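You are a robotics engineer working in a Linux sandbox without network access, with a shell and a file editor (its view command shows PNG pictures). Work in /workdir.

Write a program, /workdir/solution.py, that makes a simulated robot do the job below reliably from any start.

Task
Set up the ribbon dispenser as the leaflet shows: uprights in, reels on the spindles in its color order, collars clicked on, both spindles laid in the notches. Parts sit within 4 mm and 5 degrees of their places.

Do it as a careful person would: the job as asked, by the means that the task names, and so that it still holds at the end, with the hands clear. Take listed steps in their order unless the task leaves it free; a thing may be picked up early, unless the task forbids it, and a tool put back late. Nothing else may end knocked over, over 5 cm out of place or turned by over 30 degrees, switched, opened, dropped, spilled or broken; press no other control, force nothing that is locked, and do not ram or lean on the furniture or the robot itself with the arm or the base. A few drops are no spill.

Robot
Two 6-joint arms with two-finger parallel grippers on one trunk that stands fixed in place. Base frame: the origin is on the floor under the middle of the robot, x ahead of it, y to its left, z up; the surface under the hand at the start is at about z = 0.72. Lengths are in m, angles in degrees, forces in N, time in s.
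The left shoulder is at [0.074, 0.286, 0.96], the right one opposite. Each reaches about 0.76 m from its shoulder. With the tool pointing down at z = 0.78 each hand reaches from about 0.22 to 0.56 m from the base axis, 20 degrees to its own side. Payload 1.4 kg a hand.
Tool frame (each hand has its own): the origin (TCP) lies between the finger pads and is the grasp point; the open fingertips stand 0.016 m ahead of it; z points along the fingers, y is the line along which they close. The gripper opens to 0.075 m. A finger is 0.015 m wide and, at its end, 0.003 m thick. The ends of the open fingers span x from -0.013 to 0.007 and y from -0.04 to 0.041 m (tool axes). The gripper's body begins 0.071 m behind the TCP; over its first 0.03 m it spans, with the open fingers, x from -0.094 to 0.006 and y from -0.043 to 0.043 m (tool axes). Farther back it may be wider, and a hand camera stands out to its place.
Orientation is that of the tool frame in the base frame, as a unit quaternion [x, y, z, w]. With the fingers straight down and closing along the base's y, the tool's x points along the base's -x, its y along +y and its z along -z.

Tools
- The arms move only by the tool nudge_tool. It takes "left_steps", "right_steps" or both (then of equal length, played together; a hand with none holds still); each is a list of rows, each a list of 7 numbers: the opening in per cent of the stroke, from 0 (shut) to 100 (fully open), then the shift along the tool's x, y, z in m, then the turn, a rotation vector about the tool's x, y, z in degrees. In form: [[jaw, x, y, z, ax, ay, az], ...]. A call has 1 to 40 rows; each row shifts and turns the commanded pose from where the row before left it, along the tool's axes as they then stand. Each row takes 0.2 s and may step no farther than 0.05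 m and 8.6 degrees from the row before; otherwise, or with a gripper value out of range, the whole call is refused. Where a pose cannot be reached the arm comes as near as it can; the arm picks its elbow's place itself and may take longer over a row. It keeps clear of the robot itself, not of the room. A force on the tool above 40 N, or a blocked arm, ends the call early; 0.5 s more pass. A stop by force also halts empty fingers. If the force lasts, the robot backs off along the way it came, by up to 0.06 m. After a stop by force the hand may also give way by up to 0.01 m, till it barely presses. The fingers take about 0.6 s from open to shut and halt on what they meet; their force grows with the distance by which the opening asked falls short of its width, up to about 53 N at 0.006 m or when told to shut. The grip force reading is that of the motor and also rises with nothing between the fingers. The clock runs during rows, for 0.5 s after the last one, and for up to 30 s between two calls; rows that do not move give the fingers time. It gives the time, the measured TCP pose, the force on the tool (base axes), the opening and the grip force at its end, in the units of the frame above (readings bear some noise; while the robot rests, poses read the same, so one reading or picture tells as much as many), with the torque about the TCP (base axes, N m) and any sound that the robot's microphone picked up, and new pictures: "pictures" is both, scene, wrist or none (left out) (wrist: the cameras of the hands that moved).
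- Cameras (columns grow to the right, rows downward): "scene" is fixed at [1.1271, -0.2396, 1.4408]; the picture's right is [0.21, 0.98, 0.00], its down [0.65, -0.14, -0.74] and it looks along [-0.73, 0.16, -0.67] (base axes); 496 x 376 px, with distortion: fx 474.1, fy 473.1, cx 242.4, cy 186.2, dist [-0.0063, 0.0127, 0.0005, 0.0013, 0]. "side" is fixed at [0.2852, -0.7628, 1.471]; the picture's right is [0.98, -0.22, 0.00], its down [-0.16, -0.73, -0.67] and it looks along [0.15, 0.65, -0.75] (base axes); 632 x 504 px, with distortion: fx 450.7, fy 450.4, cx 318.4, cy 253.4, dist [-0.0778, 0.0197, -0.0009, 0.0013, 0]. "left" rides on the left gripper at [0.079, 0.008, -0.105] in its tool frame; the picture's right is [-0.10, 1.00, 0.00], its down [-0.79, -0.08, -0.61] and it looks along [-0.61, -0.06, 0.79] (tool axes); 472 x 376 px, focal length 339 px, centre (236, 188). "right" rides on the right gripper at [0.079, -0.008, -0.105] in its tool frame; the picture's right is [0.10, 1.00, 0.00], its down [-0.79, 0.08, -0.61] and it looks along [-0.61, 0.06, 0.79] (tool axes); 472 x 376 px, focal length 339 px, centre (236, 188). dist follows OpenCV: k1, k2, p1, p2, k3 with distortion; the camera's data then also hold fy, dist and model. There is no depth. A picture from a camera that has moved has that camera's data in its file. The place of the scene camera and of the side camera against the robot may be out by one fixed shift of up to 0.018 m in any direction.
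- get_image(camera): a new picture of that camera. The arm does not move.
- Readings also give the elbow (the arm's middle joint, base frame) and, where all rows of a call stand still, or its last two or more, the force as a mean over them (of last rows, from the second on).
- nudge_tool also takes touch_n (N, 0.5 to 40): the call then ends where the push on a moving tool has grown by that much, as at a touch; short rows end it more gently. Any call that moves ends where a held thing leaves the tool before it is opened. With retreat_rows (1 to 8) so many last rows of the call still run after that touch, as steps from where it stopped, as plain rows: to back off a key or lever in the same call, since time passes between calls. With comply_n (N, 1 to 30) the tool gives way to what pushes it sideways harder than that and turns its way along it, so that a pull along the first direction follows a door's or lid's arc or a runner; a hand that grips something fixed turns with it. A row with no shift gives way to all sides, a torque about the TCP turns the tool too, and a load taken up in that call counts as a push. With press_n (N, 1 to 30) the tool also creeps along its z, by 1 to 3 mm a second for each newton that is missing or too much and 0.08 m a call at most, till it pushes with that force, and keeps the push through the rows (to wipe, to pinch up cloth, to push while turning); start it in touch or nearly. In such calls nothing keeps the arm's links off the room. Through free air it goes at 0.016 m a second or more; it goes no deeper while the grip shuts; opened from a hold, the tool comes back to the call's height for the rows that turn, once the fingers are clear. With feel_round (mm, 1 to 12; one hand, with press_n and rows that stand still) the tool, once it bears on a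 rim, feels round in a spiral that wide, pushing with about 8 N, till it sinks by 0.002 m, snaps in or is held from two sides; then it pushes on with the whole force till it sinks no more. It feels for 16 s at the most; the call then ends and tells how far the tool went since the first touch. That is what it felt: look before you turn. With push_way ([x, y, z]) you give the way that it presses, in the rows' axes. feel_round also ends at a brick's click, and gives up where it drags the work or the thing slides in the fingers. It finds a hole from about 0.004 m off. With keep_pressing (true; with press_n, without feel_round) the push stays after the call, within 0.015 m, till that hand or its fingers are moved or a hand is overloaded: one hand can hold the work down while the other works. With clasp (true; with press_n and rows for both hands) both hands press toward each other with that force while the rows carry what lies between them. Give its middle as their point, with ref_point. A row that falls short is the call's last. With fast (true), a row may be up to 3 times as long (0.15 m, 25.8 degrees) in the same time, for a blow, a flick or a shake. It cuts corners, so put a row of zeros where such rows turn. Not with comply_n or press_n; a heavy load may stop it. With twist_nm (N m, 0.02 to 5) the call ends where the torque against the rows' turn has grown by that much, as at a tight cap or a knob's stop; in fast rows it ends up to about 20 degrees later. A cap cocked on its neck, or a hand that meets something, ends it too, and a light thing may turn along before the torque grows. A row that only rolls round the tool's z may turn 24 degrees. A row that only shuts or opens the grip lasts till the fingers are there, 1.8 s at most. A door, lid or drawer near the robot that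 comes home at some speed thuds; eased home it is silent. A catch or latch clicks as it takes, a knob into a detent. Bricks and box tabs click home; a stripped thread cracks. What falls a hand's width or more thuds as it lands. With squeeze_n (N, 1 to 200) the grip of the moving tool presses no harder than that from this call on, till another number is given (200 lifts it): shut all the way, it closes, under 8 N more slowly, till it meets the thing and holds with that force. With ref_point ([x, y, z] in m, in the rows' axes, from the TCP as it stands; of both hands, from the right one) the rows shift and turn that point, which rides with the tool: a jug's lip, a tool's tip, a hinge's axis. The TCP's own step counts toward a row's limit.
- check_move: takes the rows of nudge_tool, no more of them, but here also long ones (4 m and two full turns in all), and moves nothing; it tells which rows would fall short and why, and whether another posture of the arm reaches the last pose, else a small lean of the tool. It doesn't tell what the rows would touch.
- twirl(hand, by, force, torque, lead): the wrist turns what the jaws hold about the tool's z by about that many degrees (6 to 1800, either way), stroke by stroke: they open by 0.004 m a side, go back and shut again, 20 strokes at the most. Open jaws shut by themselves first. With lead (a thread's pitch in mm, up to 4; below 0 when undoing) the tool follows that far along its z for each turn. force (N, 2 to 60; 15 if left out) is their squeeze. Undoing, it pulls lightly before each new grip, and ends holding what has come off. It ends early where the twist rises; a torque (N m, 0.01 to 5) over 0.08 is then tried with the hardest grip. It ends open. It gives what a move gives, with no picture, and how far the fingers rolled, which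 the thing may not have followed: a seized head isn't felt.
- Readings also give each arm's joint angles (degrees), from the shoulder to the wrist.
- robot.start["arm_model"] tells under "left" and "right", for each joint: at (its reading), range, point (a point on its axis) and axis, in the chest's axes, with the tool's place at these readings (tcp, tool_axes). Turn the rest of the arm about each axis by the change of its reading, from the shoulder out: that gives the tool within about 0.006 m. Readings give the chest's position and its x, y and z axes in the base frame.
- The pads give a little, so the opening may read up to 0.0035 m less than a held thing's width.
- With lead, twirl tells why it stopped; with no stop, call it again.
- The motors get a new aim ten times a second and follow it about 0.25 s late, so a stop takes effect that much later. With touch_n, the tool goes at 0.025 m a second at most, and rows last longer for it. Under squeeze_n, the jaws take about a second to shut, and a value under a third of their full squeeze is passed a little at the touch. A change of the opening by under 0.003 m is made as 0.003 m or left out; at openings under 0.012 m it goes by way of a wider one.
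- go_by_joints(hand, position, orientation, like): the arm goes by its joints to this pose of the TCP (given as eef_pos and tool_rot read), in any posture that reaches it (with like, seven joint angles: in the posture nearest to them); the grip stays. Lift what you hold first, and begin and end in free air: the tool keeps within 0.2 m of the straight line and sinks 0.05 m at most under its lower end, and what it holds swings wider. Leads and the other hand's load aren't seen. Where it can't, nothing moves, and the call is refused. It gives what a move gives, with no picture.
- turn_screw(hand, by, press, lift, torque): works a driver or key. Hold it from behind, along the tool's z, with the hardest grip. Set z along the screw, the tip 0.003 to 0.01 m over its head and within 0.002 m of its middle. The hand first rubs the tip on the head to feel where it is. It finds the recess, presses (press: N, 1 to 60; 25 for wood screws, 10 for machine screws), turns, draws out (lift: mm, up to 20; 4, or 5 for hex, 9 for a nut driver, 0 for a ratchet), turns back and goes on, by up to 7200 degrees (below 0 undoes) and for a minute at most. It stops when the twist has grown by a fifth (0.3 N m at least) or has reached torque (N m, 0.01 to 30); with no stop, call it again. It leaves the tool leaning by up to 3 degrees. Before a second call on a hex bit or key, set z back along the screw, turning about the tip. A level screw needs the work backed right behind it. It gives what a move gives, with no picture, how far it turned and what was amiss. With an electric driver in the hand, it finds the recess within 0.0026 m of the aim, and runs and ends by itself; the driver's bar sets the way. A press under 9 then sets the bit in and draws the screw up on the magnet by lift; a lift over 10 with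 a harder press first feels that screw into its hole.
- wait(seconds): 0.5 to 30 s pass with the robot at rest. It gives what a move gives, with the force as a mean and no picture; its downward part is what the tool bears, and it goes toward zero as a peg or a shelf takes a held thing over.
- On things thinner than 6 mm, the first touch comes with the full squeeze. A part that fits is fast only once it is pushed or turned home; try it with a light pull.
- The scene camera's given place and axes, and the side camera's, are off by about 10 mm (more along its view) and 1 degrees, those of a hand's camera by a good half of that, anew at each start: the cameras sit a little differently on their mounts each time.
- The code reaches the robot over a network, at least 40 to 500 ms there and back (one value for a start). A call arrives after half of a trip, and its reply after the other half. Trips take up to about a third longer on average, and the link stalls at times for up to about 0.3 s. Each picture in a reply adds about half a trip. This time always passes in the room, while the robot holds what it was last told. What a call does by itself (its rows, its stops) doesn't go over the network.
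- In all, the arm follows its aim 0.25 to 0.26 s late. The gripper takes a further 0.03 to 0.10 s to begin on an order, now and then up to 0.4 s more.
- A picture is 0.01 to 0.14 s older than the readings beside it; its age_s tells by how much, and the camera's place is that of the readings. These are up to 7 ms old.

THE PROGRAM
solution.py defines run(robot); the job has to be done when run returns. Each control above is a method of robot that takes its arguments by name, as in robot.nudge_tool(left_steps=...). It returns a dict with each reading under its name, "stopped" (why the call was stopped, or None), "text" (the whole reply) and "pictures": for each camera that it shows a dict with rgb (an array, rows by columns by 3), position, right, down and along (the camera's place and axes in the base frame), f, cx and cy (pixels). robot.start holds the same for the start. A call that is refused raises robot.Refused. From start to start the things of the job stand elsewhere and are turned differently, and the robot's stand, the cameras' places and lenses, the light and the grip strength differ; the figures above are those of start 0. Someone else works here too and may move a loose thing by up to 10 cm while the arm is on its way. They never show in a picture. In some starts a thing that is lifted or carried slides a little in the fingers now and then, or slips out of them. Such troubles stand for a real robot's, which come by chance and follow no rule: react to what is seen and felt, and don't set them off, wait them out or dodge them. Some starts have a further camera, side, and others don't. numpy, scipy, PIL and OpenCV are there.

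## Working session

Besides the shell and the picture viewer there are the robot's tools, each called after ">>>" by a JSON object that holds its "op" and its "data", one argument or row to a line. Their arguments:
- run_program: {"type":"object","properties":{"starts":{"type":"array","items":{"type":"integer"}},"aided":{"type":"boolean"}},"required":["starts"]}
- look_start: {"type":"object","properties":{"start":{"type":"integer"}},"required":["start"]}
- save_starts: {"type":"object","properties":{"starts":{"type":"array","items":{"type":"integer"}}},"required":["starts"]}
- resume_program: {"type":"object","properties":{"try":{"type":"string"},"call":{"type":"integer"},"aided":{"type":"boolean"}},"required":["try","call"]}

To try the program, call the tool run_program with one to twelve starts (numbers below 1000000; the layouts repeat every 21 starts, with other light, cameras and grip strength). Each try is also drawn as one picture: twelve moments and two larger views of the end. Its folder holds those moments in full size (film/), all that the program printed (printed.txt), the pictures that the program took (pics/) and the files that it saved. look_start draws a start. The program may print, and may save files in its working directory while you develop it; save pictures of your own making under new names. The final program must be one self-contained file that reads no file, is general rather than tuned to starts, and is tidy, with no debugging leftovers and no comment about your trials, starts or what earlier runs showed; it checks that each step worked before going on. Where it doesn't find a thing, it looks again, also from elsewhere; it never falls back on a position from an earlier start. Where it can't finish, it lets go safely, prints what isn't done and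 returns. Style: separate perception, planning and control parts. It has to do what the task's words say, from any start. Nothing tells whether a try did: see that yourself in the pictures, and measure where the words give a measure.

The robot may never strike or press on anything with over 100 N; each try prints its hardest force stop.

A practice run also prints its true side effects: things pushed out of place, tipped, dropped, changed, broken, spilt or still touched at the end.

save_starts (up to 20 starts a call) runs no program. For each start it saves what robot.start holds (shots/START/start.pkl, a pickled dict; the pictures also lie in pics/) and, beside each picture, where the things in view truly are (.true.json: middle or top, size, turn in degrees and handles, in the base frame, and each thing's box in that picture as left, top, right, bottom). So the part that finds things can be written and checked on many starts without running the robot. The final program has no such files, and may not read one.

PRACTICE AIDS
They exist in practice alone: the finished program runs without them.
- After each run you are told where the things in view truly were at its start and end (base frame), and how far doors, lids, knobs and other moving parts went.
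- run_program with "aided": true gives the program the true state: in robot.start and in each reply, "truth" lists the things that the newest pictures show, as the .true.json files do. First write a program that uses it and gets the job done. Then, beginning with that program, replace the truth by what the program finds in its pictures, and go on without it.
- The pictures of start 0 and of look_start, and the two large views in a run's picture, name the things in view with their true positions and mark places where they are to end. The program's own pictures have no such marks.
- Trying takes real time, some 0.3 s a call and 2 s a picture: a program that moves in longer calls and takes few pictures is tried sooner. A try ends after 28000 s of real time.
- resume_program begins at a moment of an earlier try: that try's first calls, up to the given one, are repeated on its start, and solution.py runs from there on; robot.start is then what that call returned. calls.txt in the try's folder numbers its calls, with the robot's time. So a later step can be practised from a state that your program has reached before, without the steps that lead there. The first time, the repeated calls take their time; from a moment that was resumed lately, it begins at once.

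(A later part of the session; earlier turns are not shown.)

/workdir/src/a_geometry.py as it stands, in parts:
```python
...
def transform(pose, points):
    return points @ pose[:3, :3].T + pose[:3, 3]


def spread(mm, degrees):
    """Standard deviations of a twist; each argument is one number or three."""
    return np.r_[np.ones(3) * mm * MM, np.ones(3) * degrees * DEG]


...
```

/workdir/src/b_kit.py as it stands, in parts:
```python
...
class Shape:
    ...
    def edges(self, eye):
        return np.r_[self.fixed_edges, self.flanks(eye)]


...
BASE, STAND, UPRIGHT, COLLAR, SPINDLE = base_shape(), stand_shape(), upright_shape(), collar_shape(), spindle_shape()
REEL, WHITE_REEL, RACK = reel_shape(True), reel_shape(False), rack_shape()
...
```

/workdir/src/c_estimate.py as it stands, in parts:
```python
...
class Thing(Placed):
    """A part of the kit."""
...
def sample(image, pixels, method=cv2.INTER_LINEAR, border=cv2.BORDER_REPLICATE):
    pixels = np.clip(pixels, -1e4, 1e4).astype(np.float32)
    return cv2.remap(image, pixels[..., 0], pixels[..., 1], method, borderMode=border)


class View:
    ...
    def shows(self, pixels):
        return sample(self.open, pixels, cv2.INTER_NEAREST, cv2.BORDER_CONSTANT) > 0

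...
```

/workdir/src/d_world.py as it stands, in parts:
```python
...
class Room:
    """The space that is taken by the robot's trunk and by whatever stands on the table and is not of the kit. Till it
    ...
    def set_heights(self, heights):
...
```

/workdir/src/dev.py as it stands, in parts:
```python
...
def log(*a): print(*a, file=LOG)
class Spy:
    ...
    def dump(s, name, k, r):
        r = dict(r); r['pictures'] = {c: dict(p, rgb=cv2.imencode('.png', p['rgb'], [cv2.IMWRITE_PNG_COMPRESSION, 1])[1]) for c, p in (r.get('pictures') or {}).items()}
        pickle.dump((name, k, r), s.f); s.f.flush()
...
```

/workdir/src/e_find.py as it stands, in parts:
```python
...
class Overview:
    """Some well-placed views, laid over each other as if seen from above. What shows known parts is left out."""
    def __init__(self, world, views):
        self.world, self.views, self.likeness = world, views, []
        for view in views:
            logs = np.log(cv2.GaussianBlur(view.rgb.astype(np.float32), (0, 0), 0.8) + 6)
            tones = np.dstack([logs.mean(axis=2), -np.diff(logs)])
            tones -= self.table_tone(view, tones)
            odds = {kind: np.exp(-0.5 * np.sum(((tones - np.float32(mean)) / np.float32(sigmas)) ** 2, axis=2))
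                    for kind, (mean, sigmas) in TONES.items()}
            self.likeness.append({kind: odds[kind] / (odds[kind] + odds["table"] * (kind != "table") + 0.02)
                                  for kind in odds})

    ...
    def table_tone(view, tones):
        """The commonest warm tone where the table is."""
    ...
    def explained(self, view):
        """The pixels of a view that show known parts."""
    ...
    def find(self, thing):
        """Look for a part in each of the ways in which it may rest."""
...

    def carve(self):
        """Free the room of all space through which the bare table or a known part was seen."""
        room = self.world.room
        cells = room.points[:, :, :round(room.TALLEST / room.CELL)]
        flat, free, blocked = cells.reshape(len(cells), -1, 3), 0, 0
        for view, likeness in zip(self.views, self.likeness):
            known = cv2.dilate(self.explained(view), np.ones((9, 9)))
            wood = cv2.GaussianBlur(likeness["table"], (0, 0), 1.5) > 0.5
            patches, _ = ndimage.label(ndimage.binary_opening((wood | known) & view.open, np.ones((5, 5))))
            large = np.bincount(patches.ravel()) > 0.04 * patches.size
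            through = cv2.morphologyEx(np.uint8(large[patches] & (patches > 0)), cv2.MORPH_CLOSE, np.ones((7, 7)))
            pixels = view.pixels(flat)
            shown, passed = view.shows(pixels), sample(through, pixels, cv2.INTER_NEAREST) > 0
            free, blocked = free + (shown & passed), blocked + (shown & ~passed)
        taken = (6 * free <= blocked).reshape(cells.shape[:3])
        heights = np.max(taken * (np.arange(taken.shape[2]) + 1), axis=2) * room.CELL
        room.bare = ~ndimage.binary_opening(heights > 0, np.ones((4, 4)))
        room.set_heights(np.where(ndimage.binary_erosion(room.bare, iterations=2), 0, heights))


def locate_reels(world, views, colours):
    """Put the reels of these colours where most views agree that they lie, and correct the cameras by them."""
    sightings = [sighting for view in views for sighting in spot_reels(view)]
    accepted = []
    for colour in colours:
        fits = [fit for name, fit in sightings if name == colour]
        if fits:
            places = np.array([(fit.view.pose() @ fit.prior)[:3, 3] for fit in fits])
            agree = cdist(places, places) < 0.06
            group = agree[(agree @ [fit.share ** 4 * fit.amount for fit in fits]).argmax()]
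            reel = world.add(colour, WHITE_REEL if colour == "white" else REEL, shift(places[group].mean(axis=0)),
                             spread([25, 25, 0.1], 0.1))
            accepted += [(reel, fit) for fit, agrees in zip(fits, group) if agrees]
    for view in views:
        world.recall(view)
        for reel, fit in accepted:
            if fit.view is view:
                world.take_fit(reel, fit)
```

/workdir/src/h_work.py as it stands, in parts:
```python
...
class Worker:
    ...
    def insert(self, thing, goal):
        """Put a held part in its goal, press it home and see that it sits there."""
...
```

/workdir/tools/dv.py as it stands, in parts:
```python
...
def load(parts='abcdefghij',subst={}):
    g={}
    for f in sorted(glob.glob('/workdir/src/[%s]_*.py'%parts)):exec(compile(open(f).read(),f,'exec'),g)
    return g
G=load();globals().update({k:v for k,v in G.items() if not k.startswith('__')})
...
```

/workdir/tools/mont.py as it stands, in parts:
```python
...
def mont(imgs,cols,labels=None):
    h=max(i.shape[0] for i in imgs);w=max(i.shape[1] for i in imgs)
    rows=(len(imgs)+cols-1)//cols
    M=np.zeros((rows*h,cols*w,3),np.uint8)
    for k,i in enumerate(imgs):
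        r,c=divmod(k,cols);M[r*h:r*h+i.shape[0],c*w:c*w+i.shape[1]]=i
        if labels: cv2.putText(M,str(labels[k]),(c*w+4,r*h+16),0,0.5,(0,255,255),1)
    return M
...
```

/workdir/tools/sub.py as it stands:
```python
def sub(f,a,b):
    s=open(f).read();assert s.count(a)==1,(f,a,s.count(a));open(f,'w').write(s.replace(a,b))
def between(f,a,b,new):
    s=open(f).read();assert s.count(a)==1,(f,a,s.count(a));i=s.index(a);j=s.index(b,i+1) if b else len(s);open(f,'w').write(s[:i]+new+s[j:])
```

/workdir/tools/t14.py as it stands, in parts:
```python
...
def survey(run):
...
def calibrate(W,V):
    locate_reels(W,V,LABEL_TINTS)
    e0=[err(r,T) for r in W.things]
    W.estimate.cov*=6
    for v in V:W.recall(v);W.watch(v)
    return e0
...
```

```bash
cd /workdir && cat src/h_work.py src/dev.py build.sh exp/init.py exp/e7.py exp/e8.py tools/t14.py tools/t17.py tools/both.sh tools/fake.py tools/pv.py tools/sub.py
```

```text
# ======================================================================================================================
# Control: handling parts
# ======================================================================================================================

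class Worker:
    """Looks at parts, picks them up and puts them in place."""

    def __init__(self, robot):
        self.robot, self.world = robot, World(robot.start)
        self.hands = {arm: Hand(robot, self.world, arm) for arm in self.world.arms}

    def picture(self, camera):
        return self.world.read(self.robot.get_image(camera=camera))[0]

    def look_at(self, arm, point, distance, things, elevation=30 * DEG, across=0 * Z):
        """Have a free hand's camera look at a point; returns its view, or the scene camera's if it finds no place."""
        tool = plan_look(self.world, arm, point, distance, elevation, across, things)
        return self.picture("scene") if tool is None else self.hands[arm].travel(tool, STROKE, look=True)

    def check_grip(self, thing, arm):
        if abs(arm.stance.opening - thing.grip.width + 1.5 * MM) > 4.5 * MM:
            raise Failure(f"the {thing.name} is not between the fingers")

    def pick(self, thing, move):
        arm, hand, watch = move.arm, self.hands[move.arm], self.world.watch

        def tool():
            return thing.pose() @ move.symmetry @ move.grasp

        self.hands[self.world.other(arm)].park()
        sightings = [watch(hand.travel(way_out(tool(), 0.06), thing.grip.opening(GRASP_GAP), look=True), thing),
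                     watch(hand.glide(way_out(tool(), 0.03), look=True), thing)]
        if True not in sightings:
            print(f"the {thing.name} is not where it was")
        hand.learn(way_out(tool(), 0.03), 0 * Z)
        hand.settle(way_out(tool(), 0.008), tries=1)
        hand.settle(tool(), tolerance=1.3 * MM, tries=3)
        hand.set_opening(0.0, thing.grip.squeeze)
        self.check_grip(thing, arm)
        offset = twist_between(arm.pose(), tool()) * [1, 0, 1, 0, 1, 0]
        lift = 0.04 + 0.02 * (thing.parent is not None)
        thing.place(from_twist(offset) @ inverse(move.grasp), spread(0.3, 0.4), arm)
        thing.loosen(slack_about(thing, arm.pose(), [1.2, 0, 1.2], [0, 1.5, 0]))
        self.world.shake(thing)
        watch(hand.glide(shift(lift * Z) @ arm.pose(), 0.008, look=True), thing)
        self.check_grip(thing, arm)

    def carry(self, thing, goal):
        """Carry a held part to just over its goal. Returns the tool's pose as a function of the part's height."""
        arm = thing.parent
        scores = rate_grasps(self.world, arm, thing, goal, inverse(thing.local)[None], strict=False)[0]
        if not np.isfinite(scores.max()):
            raise Failure(f"the {thing.name} cannot be put in its place as it is held")
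        symmetry = thing.shape.symmetries[scores.argmax()]

        def tool(height):
            return shift(height * Z) @ goal.pose() @ symmetry @ inverse(thing.local)

        view = self.hands[arm].travel(tool(goal.entry + 0.02), look=True)
        self.world.shake(thing)
        self.world.watch(view, goal.parent, thing)
        self.hands[arm].learn(tool(goal.entry + 0.02), thing.local[:3, 3])
        self.check_grip(thing, arm)
        return tool

    def release(self, thing, goal):
        """Open the fingers and draw back; returns the hand's view from there."""
        arm, hand = thing.parent, self.hands[thing.parent]
        hand.set_opening(thing.grip.opening(goal.gap))
        thing.place(goal.local, goal.play, goal.parent)
        self.world.shake(thing)
        hand.trim = np.eye(4)
        return hand.glide(way_out(arm.pose(), 0.06), look=True)

    def set_down(self, thing, goal):
        hand, tool = self.hands[thing.parent], self.carry(thing, goal)
        hand.settle(tool(6 * MM), tries=1)
        hand.glide(tool(-1 * MM), 0.004)
        view = self.release(thing, goal)
        thing.loosen(table_slack(thing, 2, 2))
        self.world.watch(view, thing)

    def enter(self, thing, goal):
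        """Carry a held part to its goal and get it started there, with the other hand's camera looking on from the
        side. Returns the tool's pose as a function of the part's height."""
        arm, hand, helper = thing.parent, self.hands[thing.parent], self.world.other(thing.parent)
        tool = self.carry(thing, goal)
        mouth = transform(goal.pose(), goal.lead) + (goal.entry + 0.03) * Z
        depth = max(mouth[2] - TABLE - 0.1, 0)
        view = self.look_at(helper, mouth - 0.7 * depth * Z, 0.24 + 0.9 * depth, self.world.around(goal.parent, thing),
                            across=unit(np.cross(arm.pose()[:3, 1], Z)))
        for attempt in range(6):
            self.world.watch(view, goal.parent, thing)
            aside = turn(Z, 2.4 * attempt) @ shift(0.4 * max(attempt - 1, 0) * MM * X) @ turn(Z, -2.4 * attempt)
            hand.settle(aside @ tool(goal.entry + 4 * MM), transform(thing.local, goal.lead), goal.tolerance)
            hand.glide(aside @ tool(goal.entry - 3 * MM), 0.003)
            for force in (2, 3.5):
                hand.glide(aside @ tool(goal.entry - 4 * MM), 0.003, force=-force * Z)
                if goal.height_of(thing) < goal.entry - goal.started:
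                    return tool
            self.world.watch(hand.glide(tool(goal.entry + 0.014), 0.006, look=True), goal.parent, thing)
            self.check_grip(thing, arm)
            view = self.picture(helper.hand)
        raise Failure(f"the {thing.name} does not go in")

    def insert(self, thing, goal):
        """Put a held part in its goal, press it home and see that it sits there."""
        arm, hand = thing.parent, self.hands[thing.parent]
        tool = self.enter(thing, goal)
        hand.heard = ""
        for force in goal.forces:
            hand.glide(tool(0), 0.007, force=-force * Z)
            if hand.heard:
                break
        if goal.forces[-1]:
            hand.glide(tool(0))
        self.world.watch(self.release(thing, goal), thing)
        self.world.watch(self.picture(self.world.other(arm).hand), thing)

    def bring(self, thing, goal):
        """Get a part into its goal."""
        for _ in range(4):
            move = plan_move(self.world, thing, goal, free_places(self.world, thing))
            if not move.arm:
                raise Failure(f"the {thing.name} cannot be brought to its place")
            self.pick(thing, move)
            if move.goal is goal:
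                return self.insert(thing, goal)
            self.set_down(thing, move.goal)




# ---- dev hooks ----
import pickle, time, traceback, os
np.set_printoptions(precision=1, suppress=True, linewidth=200)
LOG = open(os.environ.get('DEVLOG', 'dev.txt'), 'w', buffering=1)
def log(*a): print(*a, file=LOG)
class Spy:
    def __init__(s, robot):
        s.r = robot; s.start = robot.start; s.Refused = robot.Refused; s.n = 0; s.truth = robot.start.get('truth'); s.t0 = time.time(); s.spent = 0
        s.f = open(os.environ.get('DEVPKL', 'calls.pkl'), 'wb'); s.dump('start', {}, robot.start)
    def dump(s, name, k, r):
        r = dict(r); r['pictures'] = {c: dict(p, rgb=cv2.imencode('.png', p['rgb'], [cv2.IMWRITE_PNG_COMPRESSION, 1])[1]) for c, p in (r.get('pictures') or {}).items()}
        pickle.dump((name, k, r), s.f); s.f.flush()
    def __getattr__(s, name):
        def call(**k):
            t = time.time(); r = getattr(s.r, name)(**k); s.spent += time.time() - t; s.n += 1; s.dump(name, k, r); s.truth = r.get('truth', s.truth)
            h = k.get('hand') or ('left' if 'left_steps' in k else 'right')
            if 'clock' in r:
                known = ('left', 'right', 'chest', 'clock', 'truth')
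                extra = [l for l in r['text'].split('\n') if l and not l.startswith(known)]
                log('#%d' % s.n, 't%.0f' % r['clock'], h[0], name[:2], len(k.get(h + '_steps', ())), np.array(r[h + '_eef_pos']) * 1e3, 'F', np.array(r[h + '_ft_force']), 'w%.1f' % (r[h + '_width'] * 1e3), 'g%.0f' % r[h + '_grip_force'], 'PIC' if r.get('pictures') else '', *[e[:200] for e in extra])
            else: log('#%d' % s.n, name, k)
            return r
        return call
SPY = None
def wrap(cls, name, after=None, before=None):
    f = getattr(cls, name) if cls else globals()[name]
    def g(*a, **k):
        if before: before(*a, **k)
        t = time.time(); r = f(*a, **k)
        if after: after(r, time.time() - t, *a, **k)
        return r
    if cls: setattr(cls, name, g)
    else: globals()[name] = g
FITS = []; OVER = open(os.environ.get('DEVFIT', 'fits.pkl'), 'wb')
wrap(World, 'fit', lambda r, dt, *a: FITS.append(r[0]))
def true_error(thing):
    c = [t for t in SPY.truth or [] if t['name'].endswith(thing.shape.kind)]
    if not c: return ''
    t = min(c, key=lambda t: norm(t['centre'] - thing.middle())); d = (thing.middle() - t['centre']) * 1e3
    return 'err%s tilt%d/%.0f' % (d, t['tilt'], angle_between(thing.pose()[:3, 2], Z) / DEG) if norm(d) < 40 else ''
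def _tb(w, view, thing, *a): FITS.clear(); thing._was = thing.middle(), thing.pose()
def _ta(r, dt, w, view, thing, slacks=()):
    if r is None: return
    f = max(FITS, key=lambda f: f.share)
    pickle.dump((getattr(view, 'n', -1), getattr(view, 'cam', ''), thing.name, r, f.pixels), OVER); OVER.flush()
    mv = (thing.middle() - thing._was[0]) * 1e3
    if len(slacks) != 1 or not r or norm(mv) > 2: log('    see', thing.name, r, ' '.join('%.2f(%.1f)' % (f.share, f.surprise()) for f in FITS), 'n%d' % f.amount, 'moved', mv, '%.1fd' % (angle_between(thing.pose()[:3, 2], thing._was[1][:3, 2]) / DEG), true_error(thing))
wrap(World, 'track', _ta, _tb)
def _rd(r, dt, w, reply):
    for v, c in zip(r, reply.get('pictures') or {}): v.n, v.cam = SPY.n, c
wrap(World, 'read', _rd)
def pitch_of(g): return np.arctan2(g[0, 2], -g[2, 2]) / DEG
wrap(None, 'plan_move', lambda m, dt, w, thing, goal, *a: log('  PLAN', thing.name, 'at', thing.middle() * 1e3, '%.2f' % m.score, '%.1fs' % dt, *((m.arm.hand, 'pitch %.0f' % pitch_of(m.grasp), 'h%.0f' % (m.grasp[2, 3] * 1e3), 'direct' if m.goal is goal else m.goal.pose()[:3, 3] * 1e3) if m.arm else ())))
wrap(None, 'plan_route', lambda r, dt, *a: log('  route', len(r), '%.1fs' % dt, r[-1] / DEG) if dt > 1 or len(r) > 4 else 0)
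wrap(Hand, 'learn', None, lambda h, tool, p: log('      lack', (transform(tool, p) - transform(h.arm.pose(), p)) * 1e3))
def print(*a, file=None, _p=print):
    _p(*a, file=file)
    if file is None: _p('PRINT', *a, file=LOG)
_run = globals().get('run')
def run(robot):
    global SPY
    SPY = Spy(robot)
    try: (globals().get('main') or _run)(SPY)
    except Exception: log("\n".join(l for l in traceback.format_exc().splitlines()[-16:] if "^^" not in l)); print('CRASH', traceback.format_exc().splitlines()[-1])
    log('END calls', SPY.n, 'real %.0f' % (time.time() - SPY.t0), 'in calls %.0f' % SPY.spent)
wrap(Goal, 'height_of', lambda r, dt, g, t: log('  HEIGHT', t.name, (transform(t.pose(), g.lead) - transform(g.pose(), g.lead) - g.entry * Z) * 1e3))
#!/bin/bash
# build.sh [final | extra files...]
cd /workdir
if [ "$1" = final ]; then cat src/[a-j]_*.py | sed -e :a -e '/^\n*$/{$d;N;ba' -e '}' > solution.py; else cat src/[a-j]_*.py src/dev.py "$@" > solution.py; fi
python3 -m py_compile solution.py && wc -l solution.py
def tpose(t): return shift(t['centre'])@turn(Z,t['yaw']*DEG)@turn(X,t['tilt']*DEG)@shift(-t['size'][2]/2*Z)
def init(robot):
    w=Worker(robot);W=w.world
    views=W.read(robot.start)
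    for a in W.arms:
        h=w.hands[a]
        r=robot.go_by_joints(hand=a.hand,position=robot.start[a.hand+'_eef_pos'],orientation=robot.start[a.hand+'_tool_rot'],like=robot.start[a.hand+'_joint angles']);W.read(r)
    names=iter(COLOUR_ORDER[1]+COLOUR_ORDER[0]);SH={'base':BASE,'upright':UPRIGHT,'spindle':SPINDLE,'reel':REEL,'collar':COLLAR}
    T={}
    for t in robot.start['truth']:
        k=t['name'].split()[-1];n=next(names) if k=='reel' else k+str(len(W.all(k)))
        T[n]=W.add(n,WHITE_REEL if n=='white' else SH[k],tpose(t),spread(.3,.2));T[n].loosen(table_slack(T[n],.3,.3))
    for i,x in enumerate((.425,.552)):T['stand%d'%i]=W.add('stand%d'%i,STAND,shift([x,.245,TABLE]),spread([1,1,.2],[.1,.1,1]))
    T['collar1']=W.add('collar1',COLLAR,shift([.375,.06,TABLE]),spread([10,10,.2],.1))
    W.add('rack',RACK,shift((T['upright0'].middle()+T['upright1'].middle())/2*[1,1,0]+TABLE*Z)@turn(Z,-92*DEG),spread(.1,.1))
    P=W.room.points[:,:,0];W.room.bare=(P[...,0]>.22)&(P[...,0]<.68)&(abs(P[...,1])<.3)
    W.room.set_heights(.25*(((P[...,0]>.72)&(abs(P[...,1])<.3))|((P[...,0]>.42)&(P[...,1]<-.33))))
    for a in W.arms:
        h=w.hands[a];w.hands[W.other(a)].park()
        for q in ([35,10,85,75,90,20],[20,25,70,70,70,-40],[10,0,100,70,110,60]): views.append(h.travel(a.model.tool(np.array(q)*DEG),look=True))
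        find_mount(a,[v for v in views if v.camera is a])
    for v in views:
        if v.stance: v.camera.fade_drift(.2)
        W.watch(v)
    return w,W,T
def main(robot):
    w,W,T=init(robot);base=T['base0']
    for u,s in ((T['upright1'],1),(T['upright0'],-1)):w.bring(u,slot_goal(base,s))
    sp=T['spindle0'];w.bring(sp,stand_goal(T['stand0']))
    for i,c in enumerate(COLOUR_ORDER[0]):
        g=rod_goal(sp);r=T[c];rel=w.release
        def release(t,gg):
            v=rel(t,gg)
            if gg is g:t.place(shift((ROD_START+i*REEL_HEIGHT)*Z),spread([1.5,1.5,.5],.3),sp)
            return v
        w.release=release;w.bring(r,g);w.release=rel
    log('COLLAR');w.bring(T['collar1'],collar_goal(sp))
    sp.grip=FULL_SPINDLE_GRIP
    log('LAY');w.bring(sp,notch_goal(base,1,-1))
def main(robot):
    w=Worker(robot);W=w.world
    for a in W.arms:w.hands[a].hold_still()
    for a in sorted(W.arms,key=lambda a:-a.pose()[2,3]):w.hands[a].park()
    for c in W.fixed_cameras:w.picture(c)
    for a in W.arms:
        for q in SURVEY:w.hands[a].travel(a.model.tool(q),look=True)
        w.hands[a].park()
from dv import *
from fake import calls
def survey(run):
    C=list(calls(run));W=World(C[0][2]);V=[];T={}
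    for i,(n,k,r) in enumerate(C):
        if i>22:break
        v=W.read(r);V+=v if i else []
        for t in r.get('truth') or []:T[t['name'].split()[-1],tuple(t['centre'])]=t
    V.sort(key=lambda v:v.stance is None)
    for a in W.arms:find_mount(a,[v for v in V if v.camera is a])
    return W,V,T
def err(th,T):
    c=[np.array(p) for k,p in T if k==th.shape.kind];return norm(np.array(c)-th.middle()).min()*1e3 if c else -1
def calibrate(W,V):
    locate_reels(W,V,LABEL_TINTS)
    e0=[err(r,T) for r in W.things]
    W.estimate.cov*=6
    for v in V:W.recall(v);W.watch(v)
    return e0
if __name__=='__main__':
  for run in sys.argv[1:]:
    t=time.time();W,V,T=survey(run);e0=calibrate(W,V)
    print(run[-2:],len(W.things),'%.1f'%max(e0),np.array([err(r,T) for r in W.things]).round(1),'%.0fs'%(time.time()-t),flush=True)
from t14 import *
import t14
out=[];L=[]
G['DEBUG']=lambda t,p,s:L.append(t.name[:2]+'['+' '.join('%d'%(100*x) for x in s)+']')
for run in sys.argv[2:]:
    W,V,T=survey(run);t14.T=T;calibrate(W,V);t0=time.time();L.clear()
    A=np.array([r.middle()[:2] for r in W.things]);B=np.array([p[:2] for k,p in T if k=='reel']);B=B[cdist(A,B).argmin(1)]
    M,_=cv2.estimateAffinePartial2D(B*1e3,A*1e3,ransacReprojThreshold=20);T={(k,tuple(np.r_[M@[p[0],p[1],1e-3],p[2]])):t for (k,p),t in T.items()}
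    O=Overview(W,V)
    for sh in (BASE,STAND,STAND,UPRIGHT,UPRIGHT,COLLAR,COLLAR,SPINDLE,SPINDLE):
        t=Thing(W.estimate,sh.kind,sh,np.eye(4),spread(1,1));ok=O.find(t);L.append(('%.1f'%err(t,T) if sh is not STAND else '') if ok else 'MISS')
    t1=time.time();O.carve();print(run[-2:],len(W.all('reel')),' '.join(L),'%.0f+%.0fs'%(t1-t0,time.time()-t1),flush=True)
    im=cv2.applyColorMap(np.uint8(W.room.heights/.3*255),cv2.COLORMAP_JET);im[W.room.bare]=60;im=cv2.resize(im,None,fx=3,fy=3,interpolation=cv2.INTER_NEAREST)
    for t in W.things:
        for p in (transform(t.pose(),t.shape.edges(X)[:,:3])-Room.CORNER)*300+1.5:im[int(p[0]),int(p[1])]=255
    out.append(im[::-1,::-1][30:-70])
cv2.imwrite(sys.argv[1],mont(out,3,[r[-2:] for r in sys.argv[2:]]))
cd /workdir; python3 $1 /tmp/p1.png runs/012_start{42,43,45,48,49,51} > /tmp/a.txt 2>&1 & python3 $1 /tmp/p2.png runs/012_start{53,54,55,56,57,59} > /tmp/b.txt 2>&1; wait; cat /tmp/a.txt /tmp/b.txt; python3 tools/mont.py v/a.jpg 1 1 /tmp/p1.png /tmp/p2.png
"""fake.py RUN [N]: runs solution.py on recorded replies (first N), then on ideal kinematics with blank pictures"""
import os;os.environ['OPENBLAS_NUM_THREADS']='1'
import sys,pickle,cv2,numpy as np,runpy
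from scipy.spatial.transform import Rotation
def calls(run,decode=True):
    f=open(run+'/calls.pkl','rb')
    while 1:
        try:n,k,r=pickle.load(f)
        except Exception:return
        if decode:
            for p in r['pictures'].values():p['rgb']=cv2.imdecode(p['rgb'],1)
        yield n,k,r
class End(BaseException):pass
class Fake:
    class Refused(Exception):pass
    def __init__(s,run,G,n=1e9,stop=False):
        s.it=calls(run);s.start=next(s.it)[2];s.last=dict(s.start);s.G=G;s.left=n;s.stop=stop
        s.cmd={h:G['Stance'](h,s.start,0).tool for h in G['HANDS']};s.k={h:G['Kinematics'](h,s.start) for h in G['HANDS']}
    def __getattr__(s,name):
        def call(**k):
            G=s.G;hs=[h for h in G['HANDS'] if h+'_steps' in k]
            for h in hs:
                for r in k[h+'_steps']:
                    assert np.linalg.norm(r[1:4])<=.05 and np.linalg.norm(r[4:])<=8.6 and 0<=r[0]<=100,r
                    s.cmd[h]=s.cmd[h]@G['from_twist'](np.r_[r[1:4],np.radians(r[4:])])
            s.left-=1;c=next(s.it,None) if s.left>=0 else None
            if c and c[0]==name and set(c[1])==set(k) and c[1].get('pictures')==k.get('pictures') and c[1].get('camera')==k.get('camera'): s.last.update(c[2]);return c[2]
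            if s.left>=0: G['log']('=== REPLAY ENDS')
            if s.stop: raise End
            s.left=-1;r=dict(s.last,stopped=None,text='',pictures={})
            for h in hs:
                T=s.cmd[h];r[h+'_eef_pos']=list(T[:3,3]);r[h+'_tool_rot']=list(Rotation.from_matrix(T[:3,:3]).as_quat());r[h+'_joint angles']=list(np.insert(np.degrees(s.k[h].solve(T)),2,0))
                j=k[h+'_steps'][-1][0]
                if j>0:r[h+'_width']=j*.00075
                elif 'squeeze_n' in k:r[h+'_width']=max(0,r[h+'_width']-.018)
            for c in hs if k.get('pictures')=='wrist' else [k['camera']] if 'camera' in k else []: r['pictures'][c]=dict(s.start['pictures'][c],rgb=s.start['pictures'][c]['rgb']*int(G['SPY'].n<12))
            s.last=r;return r
        return call
def load():
    os.makedirs('/tmp/fk',exist_ok=True);os.chdir('/tmp/fk');G={'__name__':'sol'};exec(compile(open('/workdir/solution.py').read(),'/workdir/solution.py','exec'),G);return G
if __name__=='__main__':
    run=os.path.abspath(sys.argv[1]);G=load();f=Fake(run,G,int(sys.argv[2]) if len(sys.argv)>2 else 1e9,bool(os.environ.get('STOP')))
    try:G['run'](f)
    except End:pass
"""pv.py RUN 'n1,n2|a-b' COLS SCALE : pictures of calls with the fits drawn (green seen, red not)"""
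import sys;sys.path.insert(0,'/workdir/tools')
from fake import *
from mont import mont
run=sys.argv[1];sel=set()
for p in sys.argv[2].split(','):
    a=list(map(int,p.split('-')));sel|=set(range(a[0],a[-1]+1))
cols,sc=int(sys.argv[3]),float(sys.argv[4]);F=[];f=open(os.environ.get('FITS',run+'/fits.pkl'),'rb')
while 1:
    try:F.append(pickle.load(f))
    except Exception:break
ims=[];lab=[]
for i,(n,k,r) in enumerate(calls(run,False)):
    if i in sel:
        for c,p in r['pictures'].items():
            im=cv2.imdecode(p['rgb'],1)[...,::-1];s=sc*472/im.shape[1];im=cv2.resize(im,None,fx=s,fy=s,interpolation=cv2.INTER_CUBIC);im=(255*(im/255.)**.8).astype(np.uint8)
            for j,cc,name,ok,px in F:
                if j==i and cc==c and not os.environ.get('RAW'):
                    for u,v in (px+.5)*s:
                        im[max(0,int(v)):int(v)+1+(sc>1.3),max(0,int(u)):int(u)+1+(sc>1.3)]=(0,255,0) if ok else (0,0,255)
            ims.append(im[:int(376*sc)]);lab.append(f'{i} {c}')
cv2.imwrite('/workdir/v/a.jpg',mont(ims,cols,lab),[cv2.IMWRITE_JPEG_QUALITY,95,cv2.IMWRITE_JPEG_SAMPLING_FACTOR,cv2.IMWRITE_JPEG_SAMPLING_FACTOR_444])
def sub(f,a,b):
    s=open(f).read();assert s.count(a)==1,(f,a,s.count(a));open(f,'w').write(s.replace(a,b))
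def between(f,a,b,new):
    s=open(f).read();assert s.count(a)==1,(f,a,s.count(a));i=s.index(a);j=s.index(b,i+1) if b else len(s);open(f,'w').write(s[:i]+new+s[j:])
```

```bash
cd /workdir && cat tools/dv.py tools/mont.py && ls runs/012_start42 shots/0 shots/0/pics && python3 tools/pv.py runs/012_start42 '3-22' 4 0.75
```

```text
import os;os.environ['OPENBLAS_NUM_THREADS']='1'
import sys,glob,pickle,time
sys.path.insert(0,'/workdir/tools')
from mont import mont
def load(parts='abcdefghij',subst={}):
    g={}
    for f in sorted(glob.glob('/workdir/src/[%s]_*.py'%parts)):exec(compile(open(f).read(),f,'exec'),g)
    return g
G=load();globals().update({k:v for k,v in G.items() if not k.startswith('__')})
np.set_printoptions(precision=2,suppress=True,linewidth=170)
def overlay(view,items,sc=2,mask=False):
    im=view.rgb[...,::-1].copy()
    if mask: im[view.open==0]//=2
    im=cv2.resize(im,None,fx=sc,fy=sc,interpolation=cv2.INTER_CUBIC)
    for shape,rel,col in items:
        eye=inverse(rel)[:3,3];e=shape.edges(eye)[:,:3];e=e[~hidden(eye,e,shape.solids)]
        for u,v in (view.project(transform(rel,e))+0.5)*sc:
            if 1<=u<im.shape[1]-1 and 1<=v<im.shape[0]-1: im[int(v-.5):int(v+1.5),int(u-.5):int(u+1.5)]=col
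    return im
import sys,cv2,numpy as np
def mont(imgs,cols,labels=None):
    h=max(i.shape[0] for i in imgs);w=max(i.shape[1] for i in imgs)
    rows=(len(imgs)+cols-1)//cols
    M=np.zeros((rows*h,cols*w,3),np.uint8)
    for k,i in enumerate(imgs):
        r,c=divmod(k,cols);M[r*h:r*h+i.shape[0],c*w:c*w+i.shape[1]]=i
        if labels: cv2.putText(M,str(labels[k]),(c*w+4,r*h+16),0,0.5,(0,255,255),1)
    return M
if __name__=='__main__':
    out=sys.argv[1];cols=int(sys.argv[2]);sc=float(sys.argv[3]);fs=sys.argv[4:]
    imgs=[cv2.resize(cv2.imread(f),None,fx=sc,fy=sc,interpolation=cv2.INTER_CUBIC if sc>1 else cv2.INTER_AREA) for f in fs]
    cv2.imwrite(out,mont(imgs,cols,[f[-28:] for f in fs]))
runs/012_start42:
calls.pkl
calls.txt
dev.txt
film
film.png
fits.pkl
pics
printed.txt
solution.py

shots/0:
pics
start.pkl

shots/0/pics:
000_left.json
000_left.png
000_left.true.json
000_right.json
000_right.png
000_right.true.json
000_scene.json
000_scene.png
000_scene.true.json
000_side.json
000_side.png
000_side.true.json
```

View /workdir/v/a.jpg

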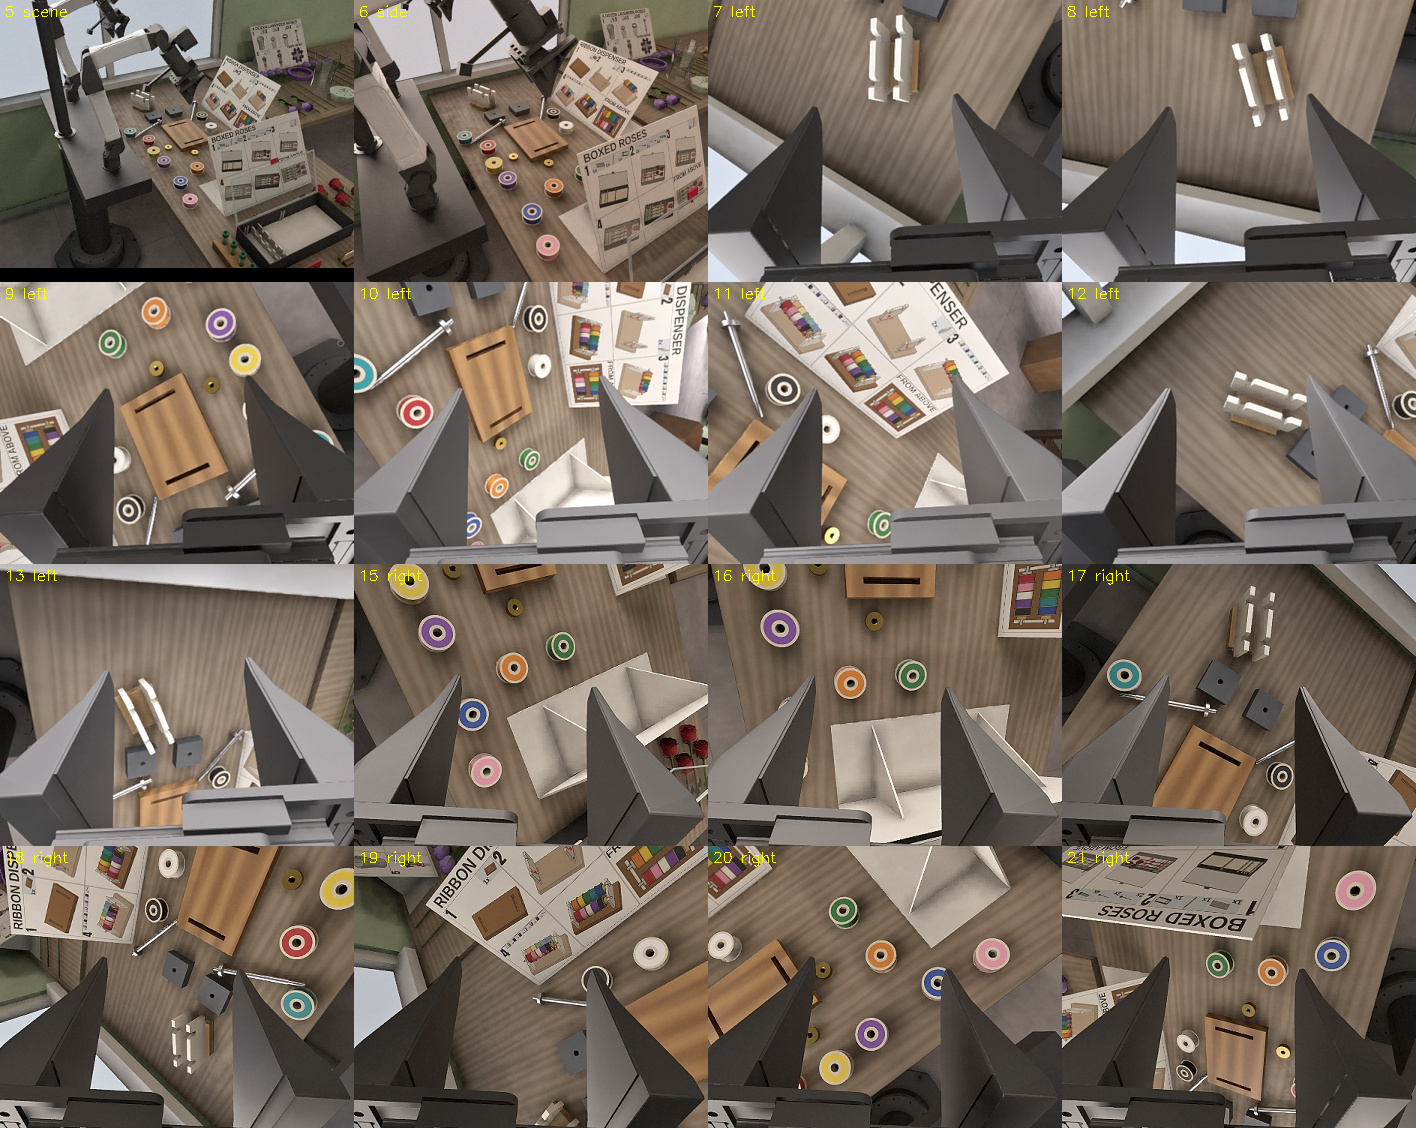

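```bash
cd /workdir && cat > tools/t18.py <<'E'
from t14 import *
import t14,copy
G['DEBUG']=lambda *a:0
for run in sys.argv[2:]:
    W,V,T=survey(run);calibrate(W,V)
    # cache poses only
    D=dict(views=[dict(pose=v.pose(),rgb=v.rgb,open=v.open,focal=v.focal,centre=v.centre,dist=v.distortion,hand=v.stance is not None) for v in V])
    O=Overview(W,V)
    for sh in (BASE,STAND,STAND,UPRIGHT,UPRIGHT,COLLAR,COLLAR,SPINDLE,SPINDLE):
        O.find(Thing(W.estimate,sh.kind,sh,np.eye(4),spread(1,1)))
    for d,v in zip(D['views'],V):d['known']=O.explained(v);d['pose']=v.pose()
    D['things']=[(t.shape.kind,t.pose()) for t in W.things];D['T']=T
    pickle.dump(D,open('/tmp/sv%s.pkl'%run[-2:],'wb'))
E
bash tools/both.sh tools/t18.py 2>&1 | tail -3
cat > tools/t19.py <<'E'
from dv import *
class FV(View):
    def __init__(s,d):s.d=d;s.rgb=d['rgb'];s.open=d['open'];s.focal=d['focal'];s.centre=d['centre'];s.distortion=d['dist'];s.stance=d['hand'] or None
    def pose(s):return s.d['pose']
def tones(v):
    logs=np.log(cv2.GaussianBlur(v.rgb.astype(np.float32),(0,0),1.5)+6);t=np.dstack([logs.mean(axis=2),-np.diff(logs)]);m=Overview.table_tone(v,t);return t-m,m
if __name__=='__main__':
  out=[];lab=[]
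  for a in sys.argv[1:]:
    n,ids=a.split(':');D=pickle.load(open('/tmp/sv%s.pkl'%n,'rb'))
    for i in map(int,ids.split(',')):
        v=FV(D['views'][i]);t,m=tones(v);w=t[...,1]+t[...,2]
        c=cv2.applyColorMap(np.uint8(np.clip(128+w/.25*128,0,255)),cv2.COLORMAP_JET);c[v.open==0]=0
        out+=[cv2.resize(x,(330,263),interpolation=cv2.INTER_AREA) for x in (v.rgb[...,::-1],c)];lab+=[a[:2]+' %d'%i,str(m.round(2))]
  cv2.imwrite('v/a.jpg',mont(out,4,lab))
E
python3 tools/t19.py 42:8,13,14 43:7,8 56:8,12 57:8
```

```text
    e0=[err(r,T) for r in W.things]
              ^
NameError: name 'T' is not definedTraceback (most recent call last):
  File "/workdir/tools/t19.py", line 10, in <module>
    n,ids=a.split(':');D=pickle.load(open('/tmp/sv%s.pkl'%n,'rb'))
                                     ~~~~^^^^^^^^^^^^^^^^^^^^^^^^
FileNotFoundError: [Errno 2] No such file or directory: '/tmp/sv42.pkl'
```

View /workdir/v/a.jpg

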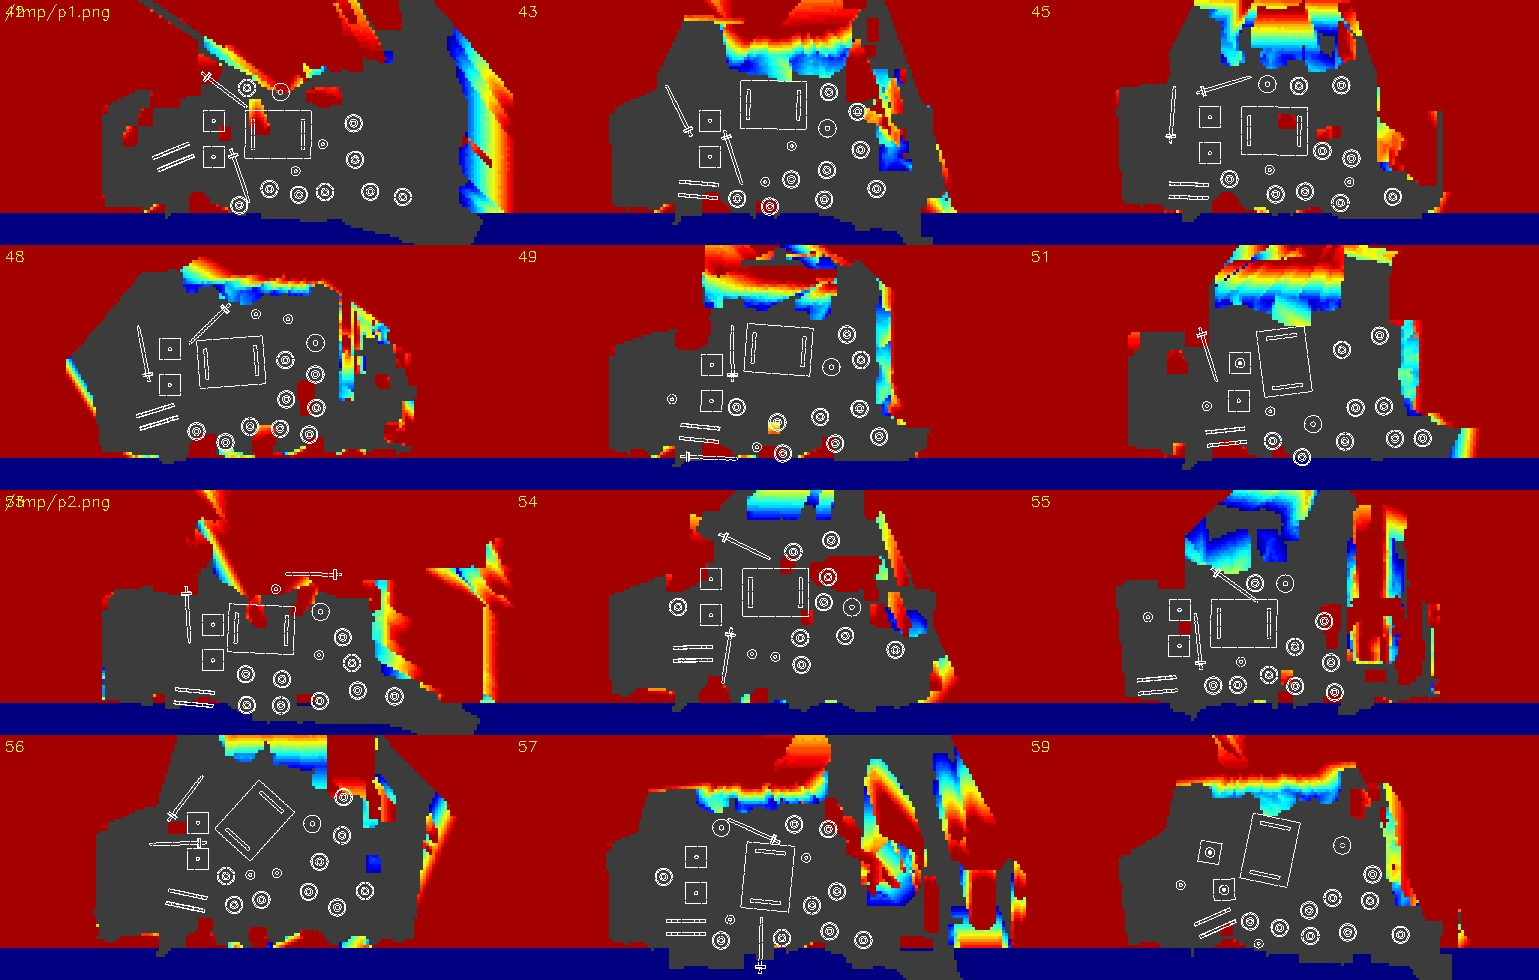

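```bash
cd /workdir && sed -i 's/W,V,T=survey(run);calibrate/W,V,T=survey(run);t14.T=T;calibrate/' tools/t18.py && bash tools/both.sh tools/t18.py 2>&1 | tail -3; python3 tools/t19.py 42:8,13,14 43:7,8 56:8,12 57:8 && echo ok
```

```text
ok
```

View /workdir/v/a.jpg

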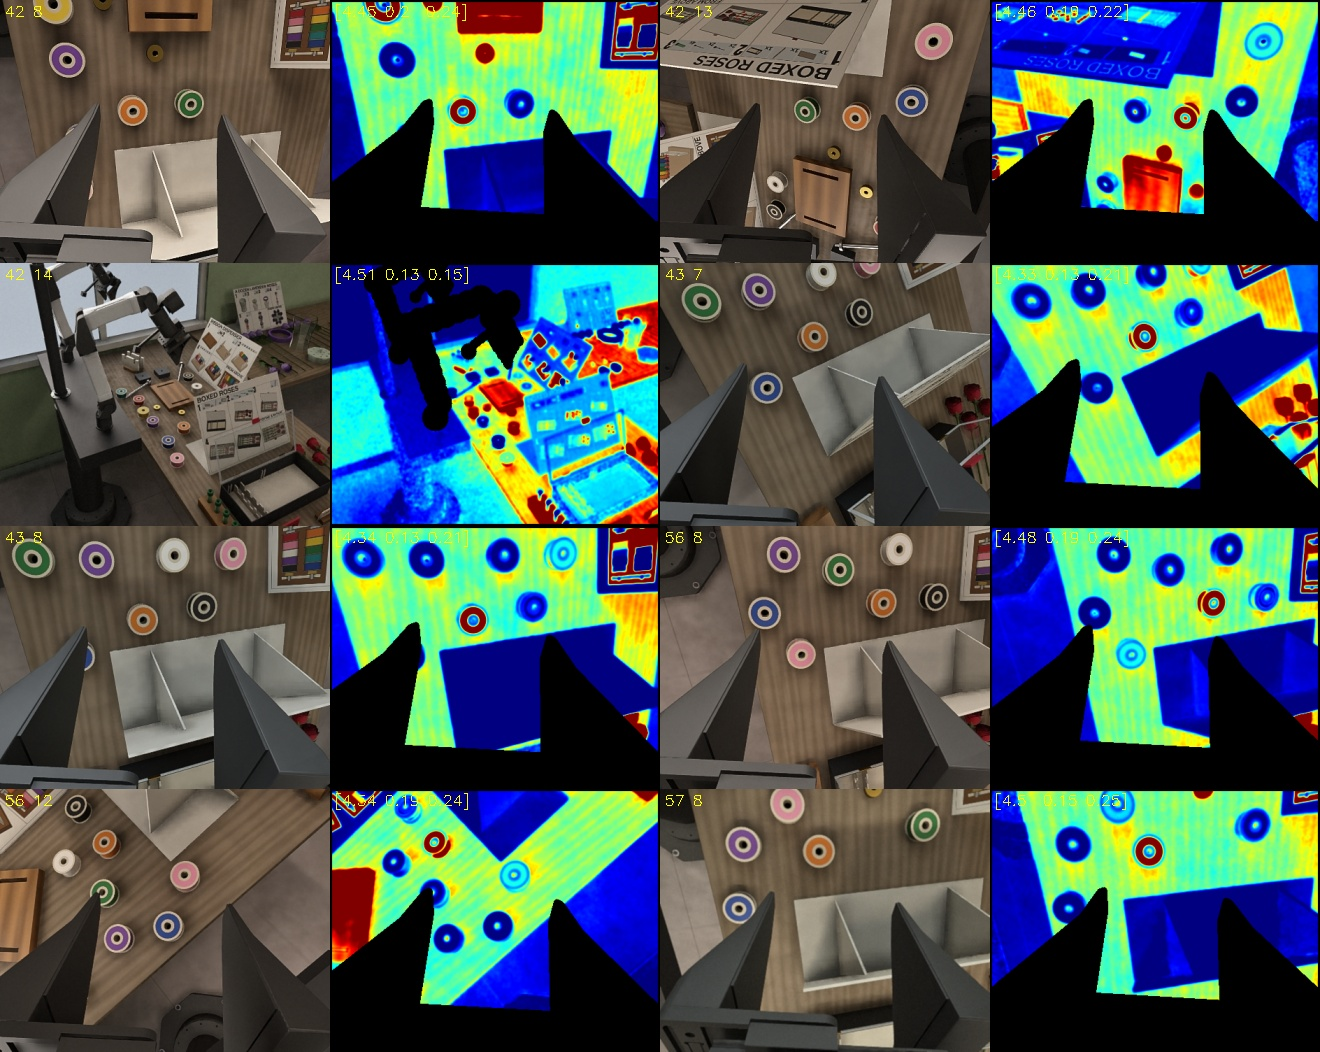

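```bash
cd /workdir && cat > /tmp/ed.py <<'E'
import sys;sys.path.insert(0,'tools')
from sub import *
between('src/e_find.py','    def carve(self):','def locate_reels','''    def carve(self):
        """Free the room of the space over the bare table, and of that through which a hand's camera saw the table."""
        room = self.world.room
        cells = room.points[:, :, :round(room.TALLEST / room.CELL)]
        flat, free, blocked = cells.reshape(len(cells), -1, 3), 0, 0
        for view, warmth in zip(self.views, self.warmth):
            if view.stance:
                table = (warmth > -0.11) | cv2.dilate(self.explained(view), np.ones((9, 9)))
                patches, _ = ndimage.label(ndimage.binary_opening(table & view.open, np.ones((5, 5))))
                large = np.bincount(patches.ravel()) > 0.05 * patches.size
                table = cv2.morphologyEx(np.uint8(large[patches] & (patches > 0)), cv2.MORPH_CLOSE, np.ones((7, 7)))
                pixels = view.pixels(flat)
                shown, passed = view.shows(pixels), sample(table, pixels, cv2.INTER_NEAREST) > 0
                free, blocked = free + (shown & passed), blocked + (shown & ~passed)
        taken = (6 * free <= blocked).reshape(cells.shape[:3])
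        room.bare = ~ndimage.binary_opening(taken[..., 0], np.ones((5, 5)))
        room.set_heights(np.max(taken * (np.arange(taken.shape[2]) + 1), axis=2) * room.CELL * ~room.bare)


''')
sub('src/e_find.py','self.world, self.views, self.likeness = world, views, []','self.world, self.views, self.likeness, self.warmth = world, views, [], []')
sub('src/e_find.py','            odds = {kind: np.exp','            self.warmth.append(cv2.GaussianBlur(tones[..., 1] + tones[..., 2], (0, 0), 1.3))\n            odds = {kind: np.exp')
E
python3 /tmp/ed.py
cat > tools/t20.py <<'E'
from t19 import *
SH=dict(base=BASE,stand=STAND,upright=UPRIGHT,collar=COLLAR,spindle=SPINDLE,reel=REEL)
class Wd:pass
out=[]
for run in sys.argv[2:]:
    D=pickle.load(open('/tmp/sv%s.pkl'%run[-2:],'rb'));W=Wd();W.room=Room();O=Overview(W,[FV(d) for d in D['views']]);O.explained=lambda v:v.d['known'];O.carve()
    im=cv2.applyColorMap(np.uint8(W.room.heights/.3*255),cv2.COLORMAP_JET);im[W.room.bare]=60;im=cv2.resize(im,None,fx=3,fy=3,interpolation=cv2.INTER_NEAREST)
    for k,P in D['things']:
        for p in (transform(P,SH[k].edges(X)[:,:3])-Room.CORNER)*300+1.5:im[int(p[0]),int(p[1])]=255
    out.append(im[::-1,::-1][30:-70,40:-40])
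cv2.imwrite(sys.argv[1],mont(out,3,['       '+r[-2:] for r in sys.argv[2:]]))
E
bash tools/both.sh tools/t20.py
```

```text
(no output)
```

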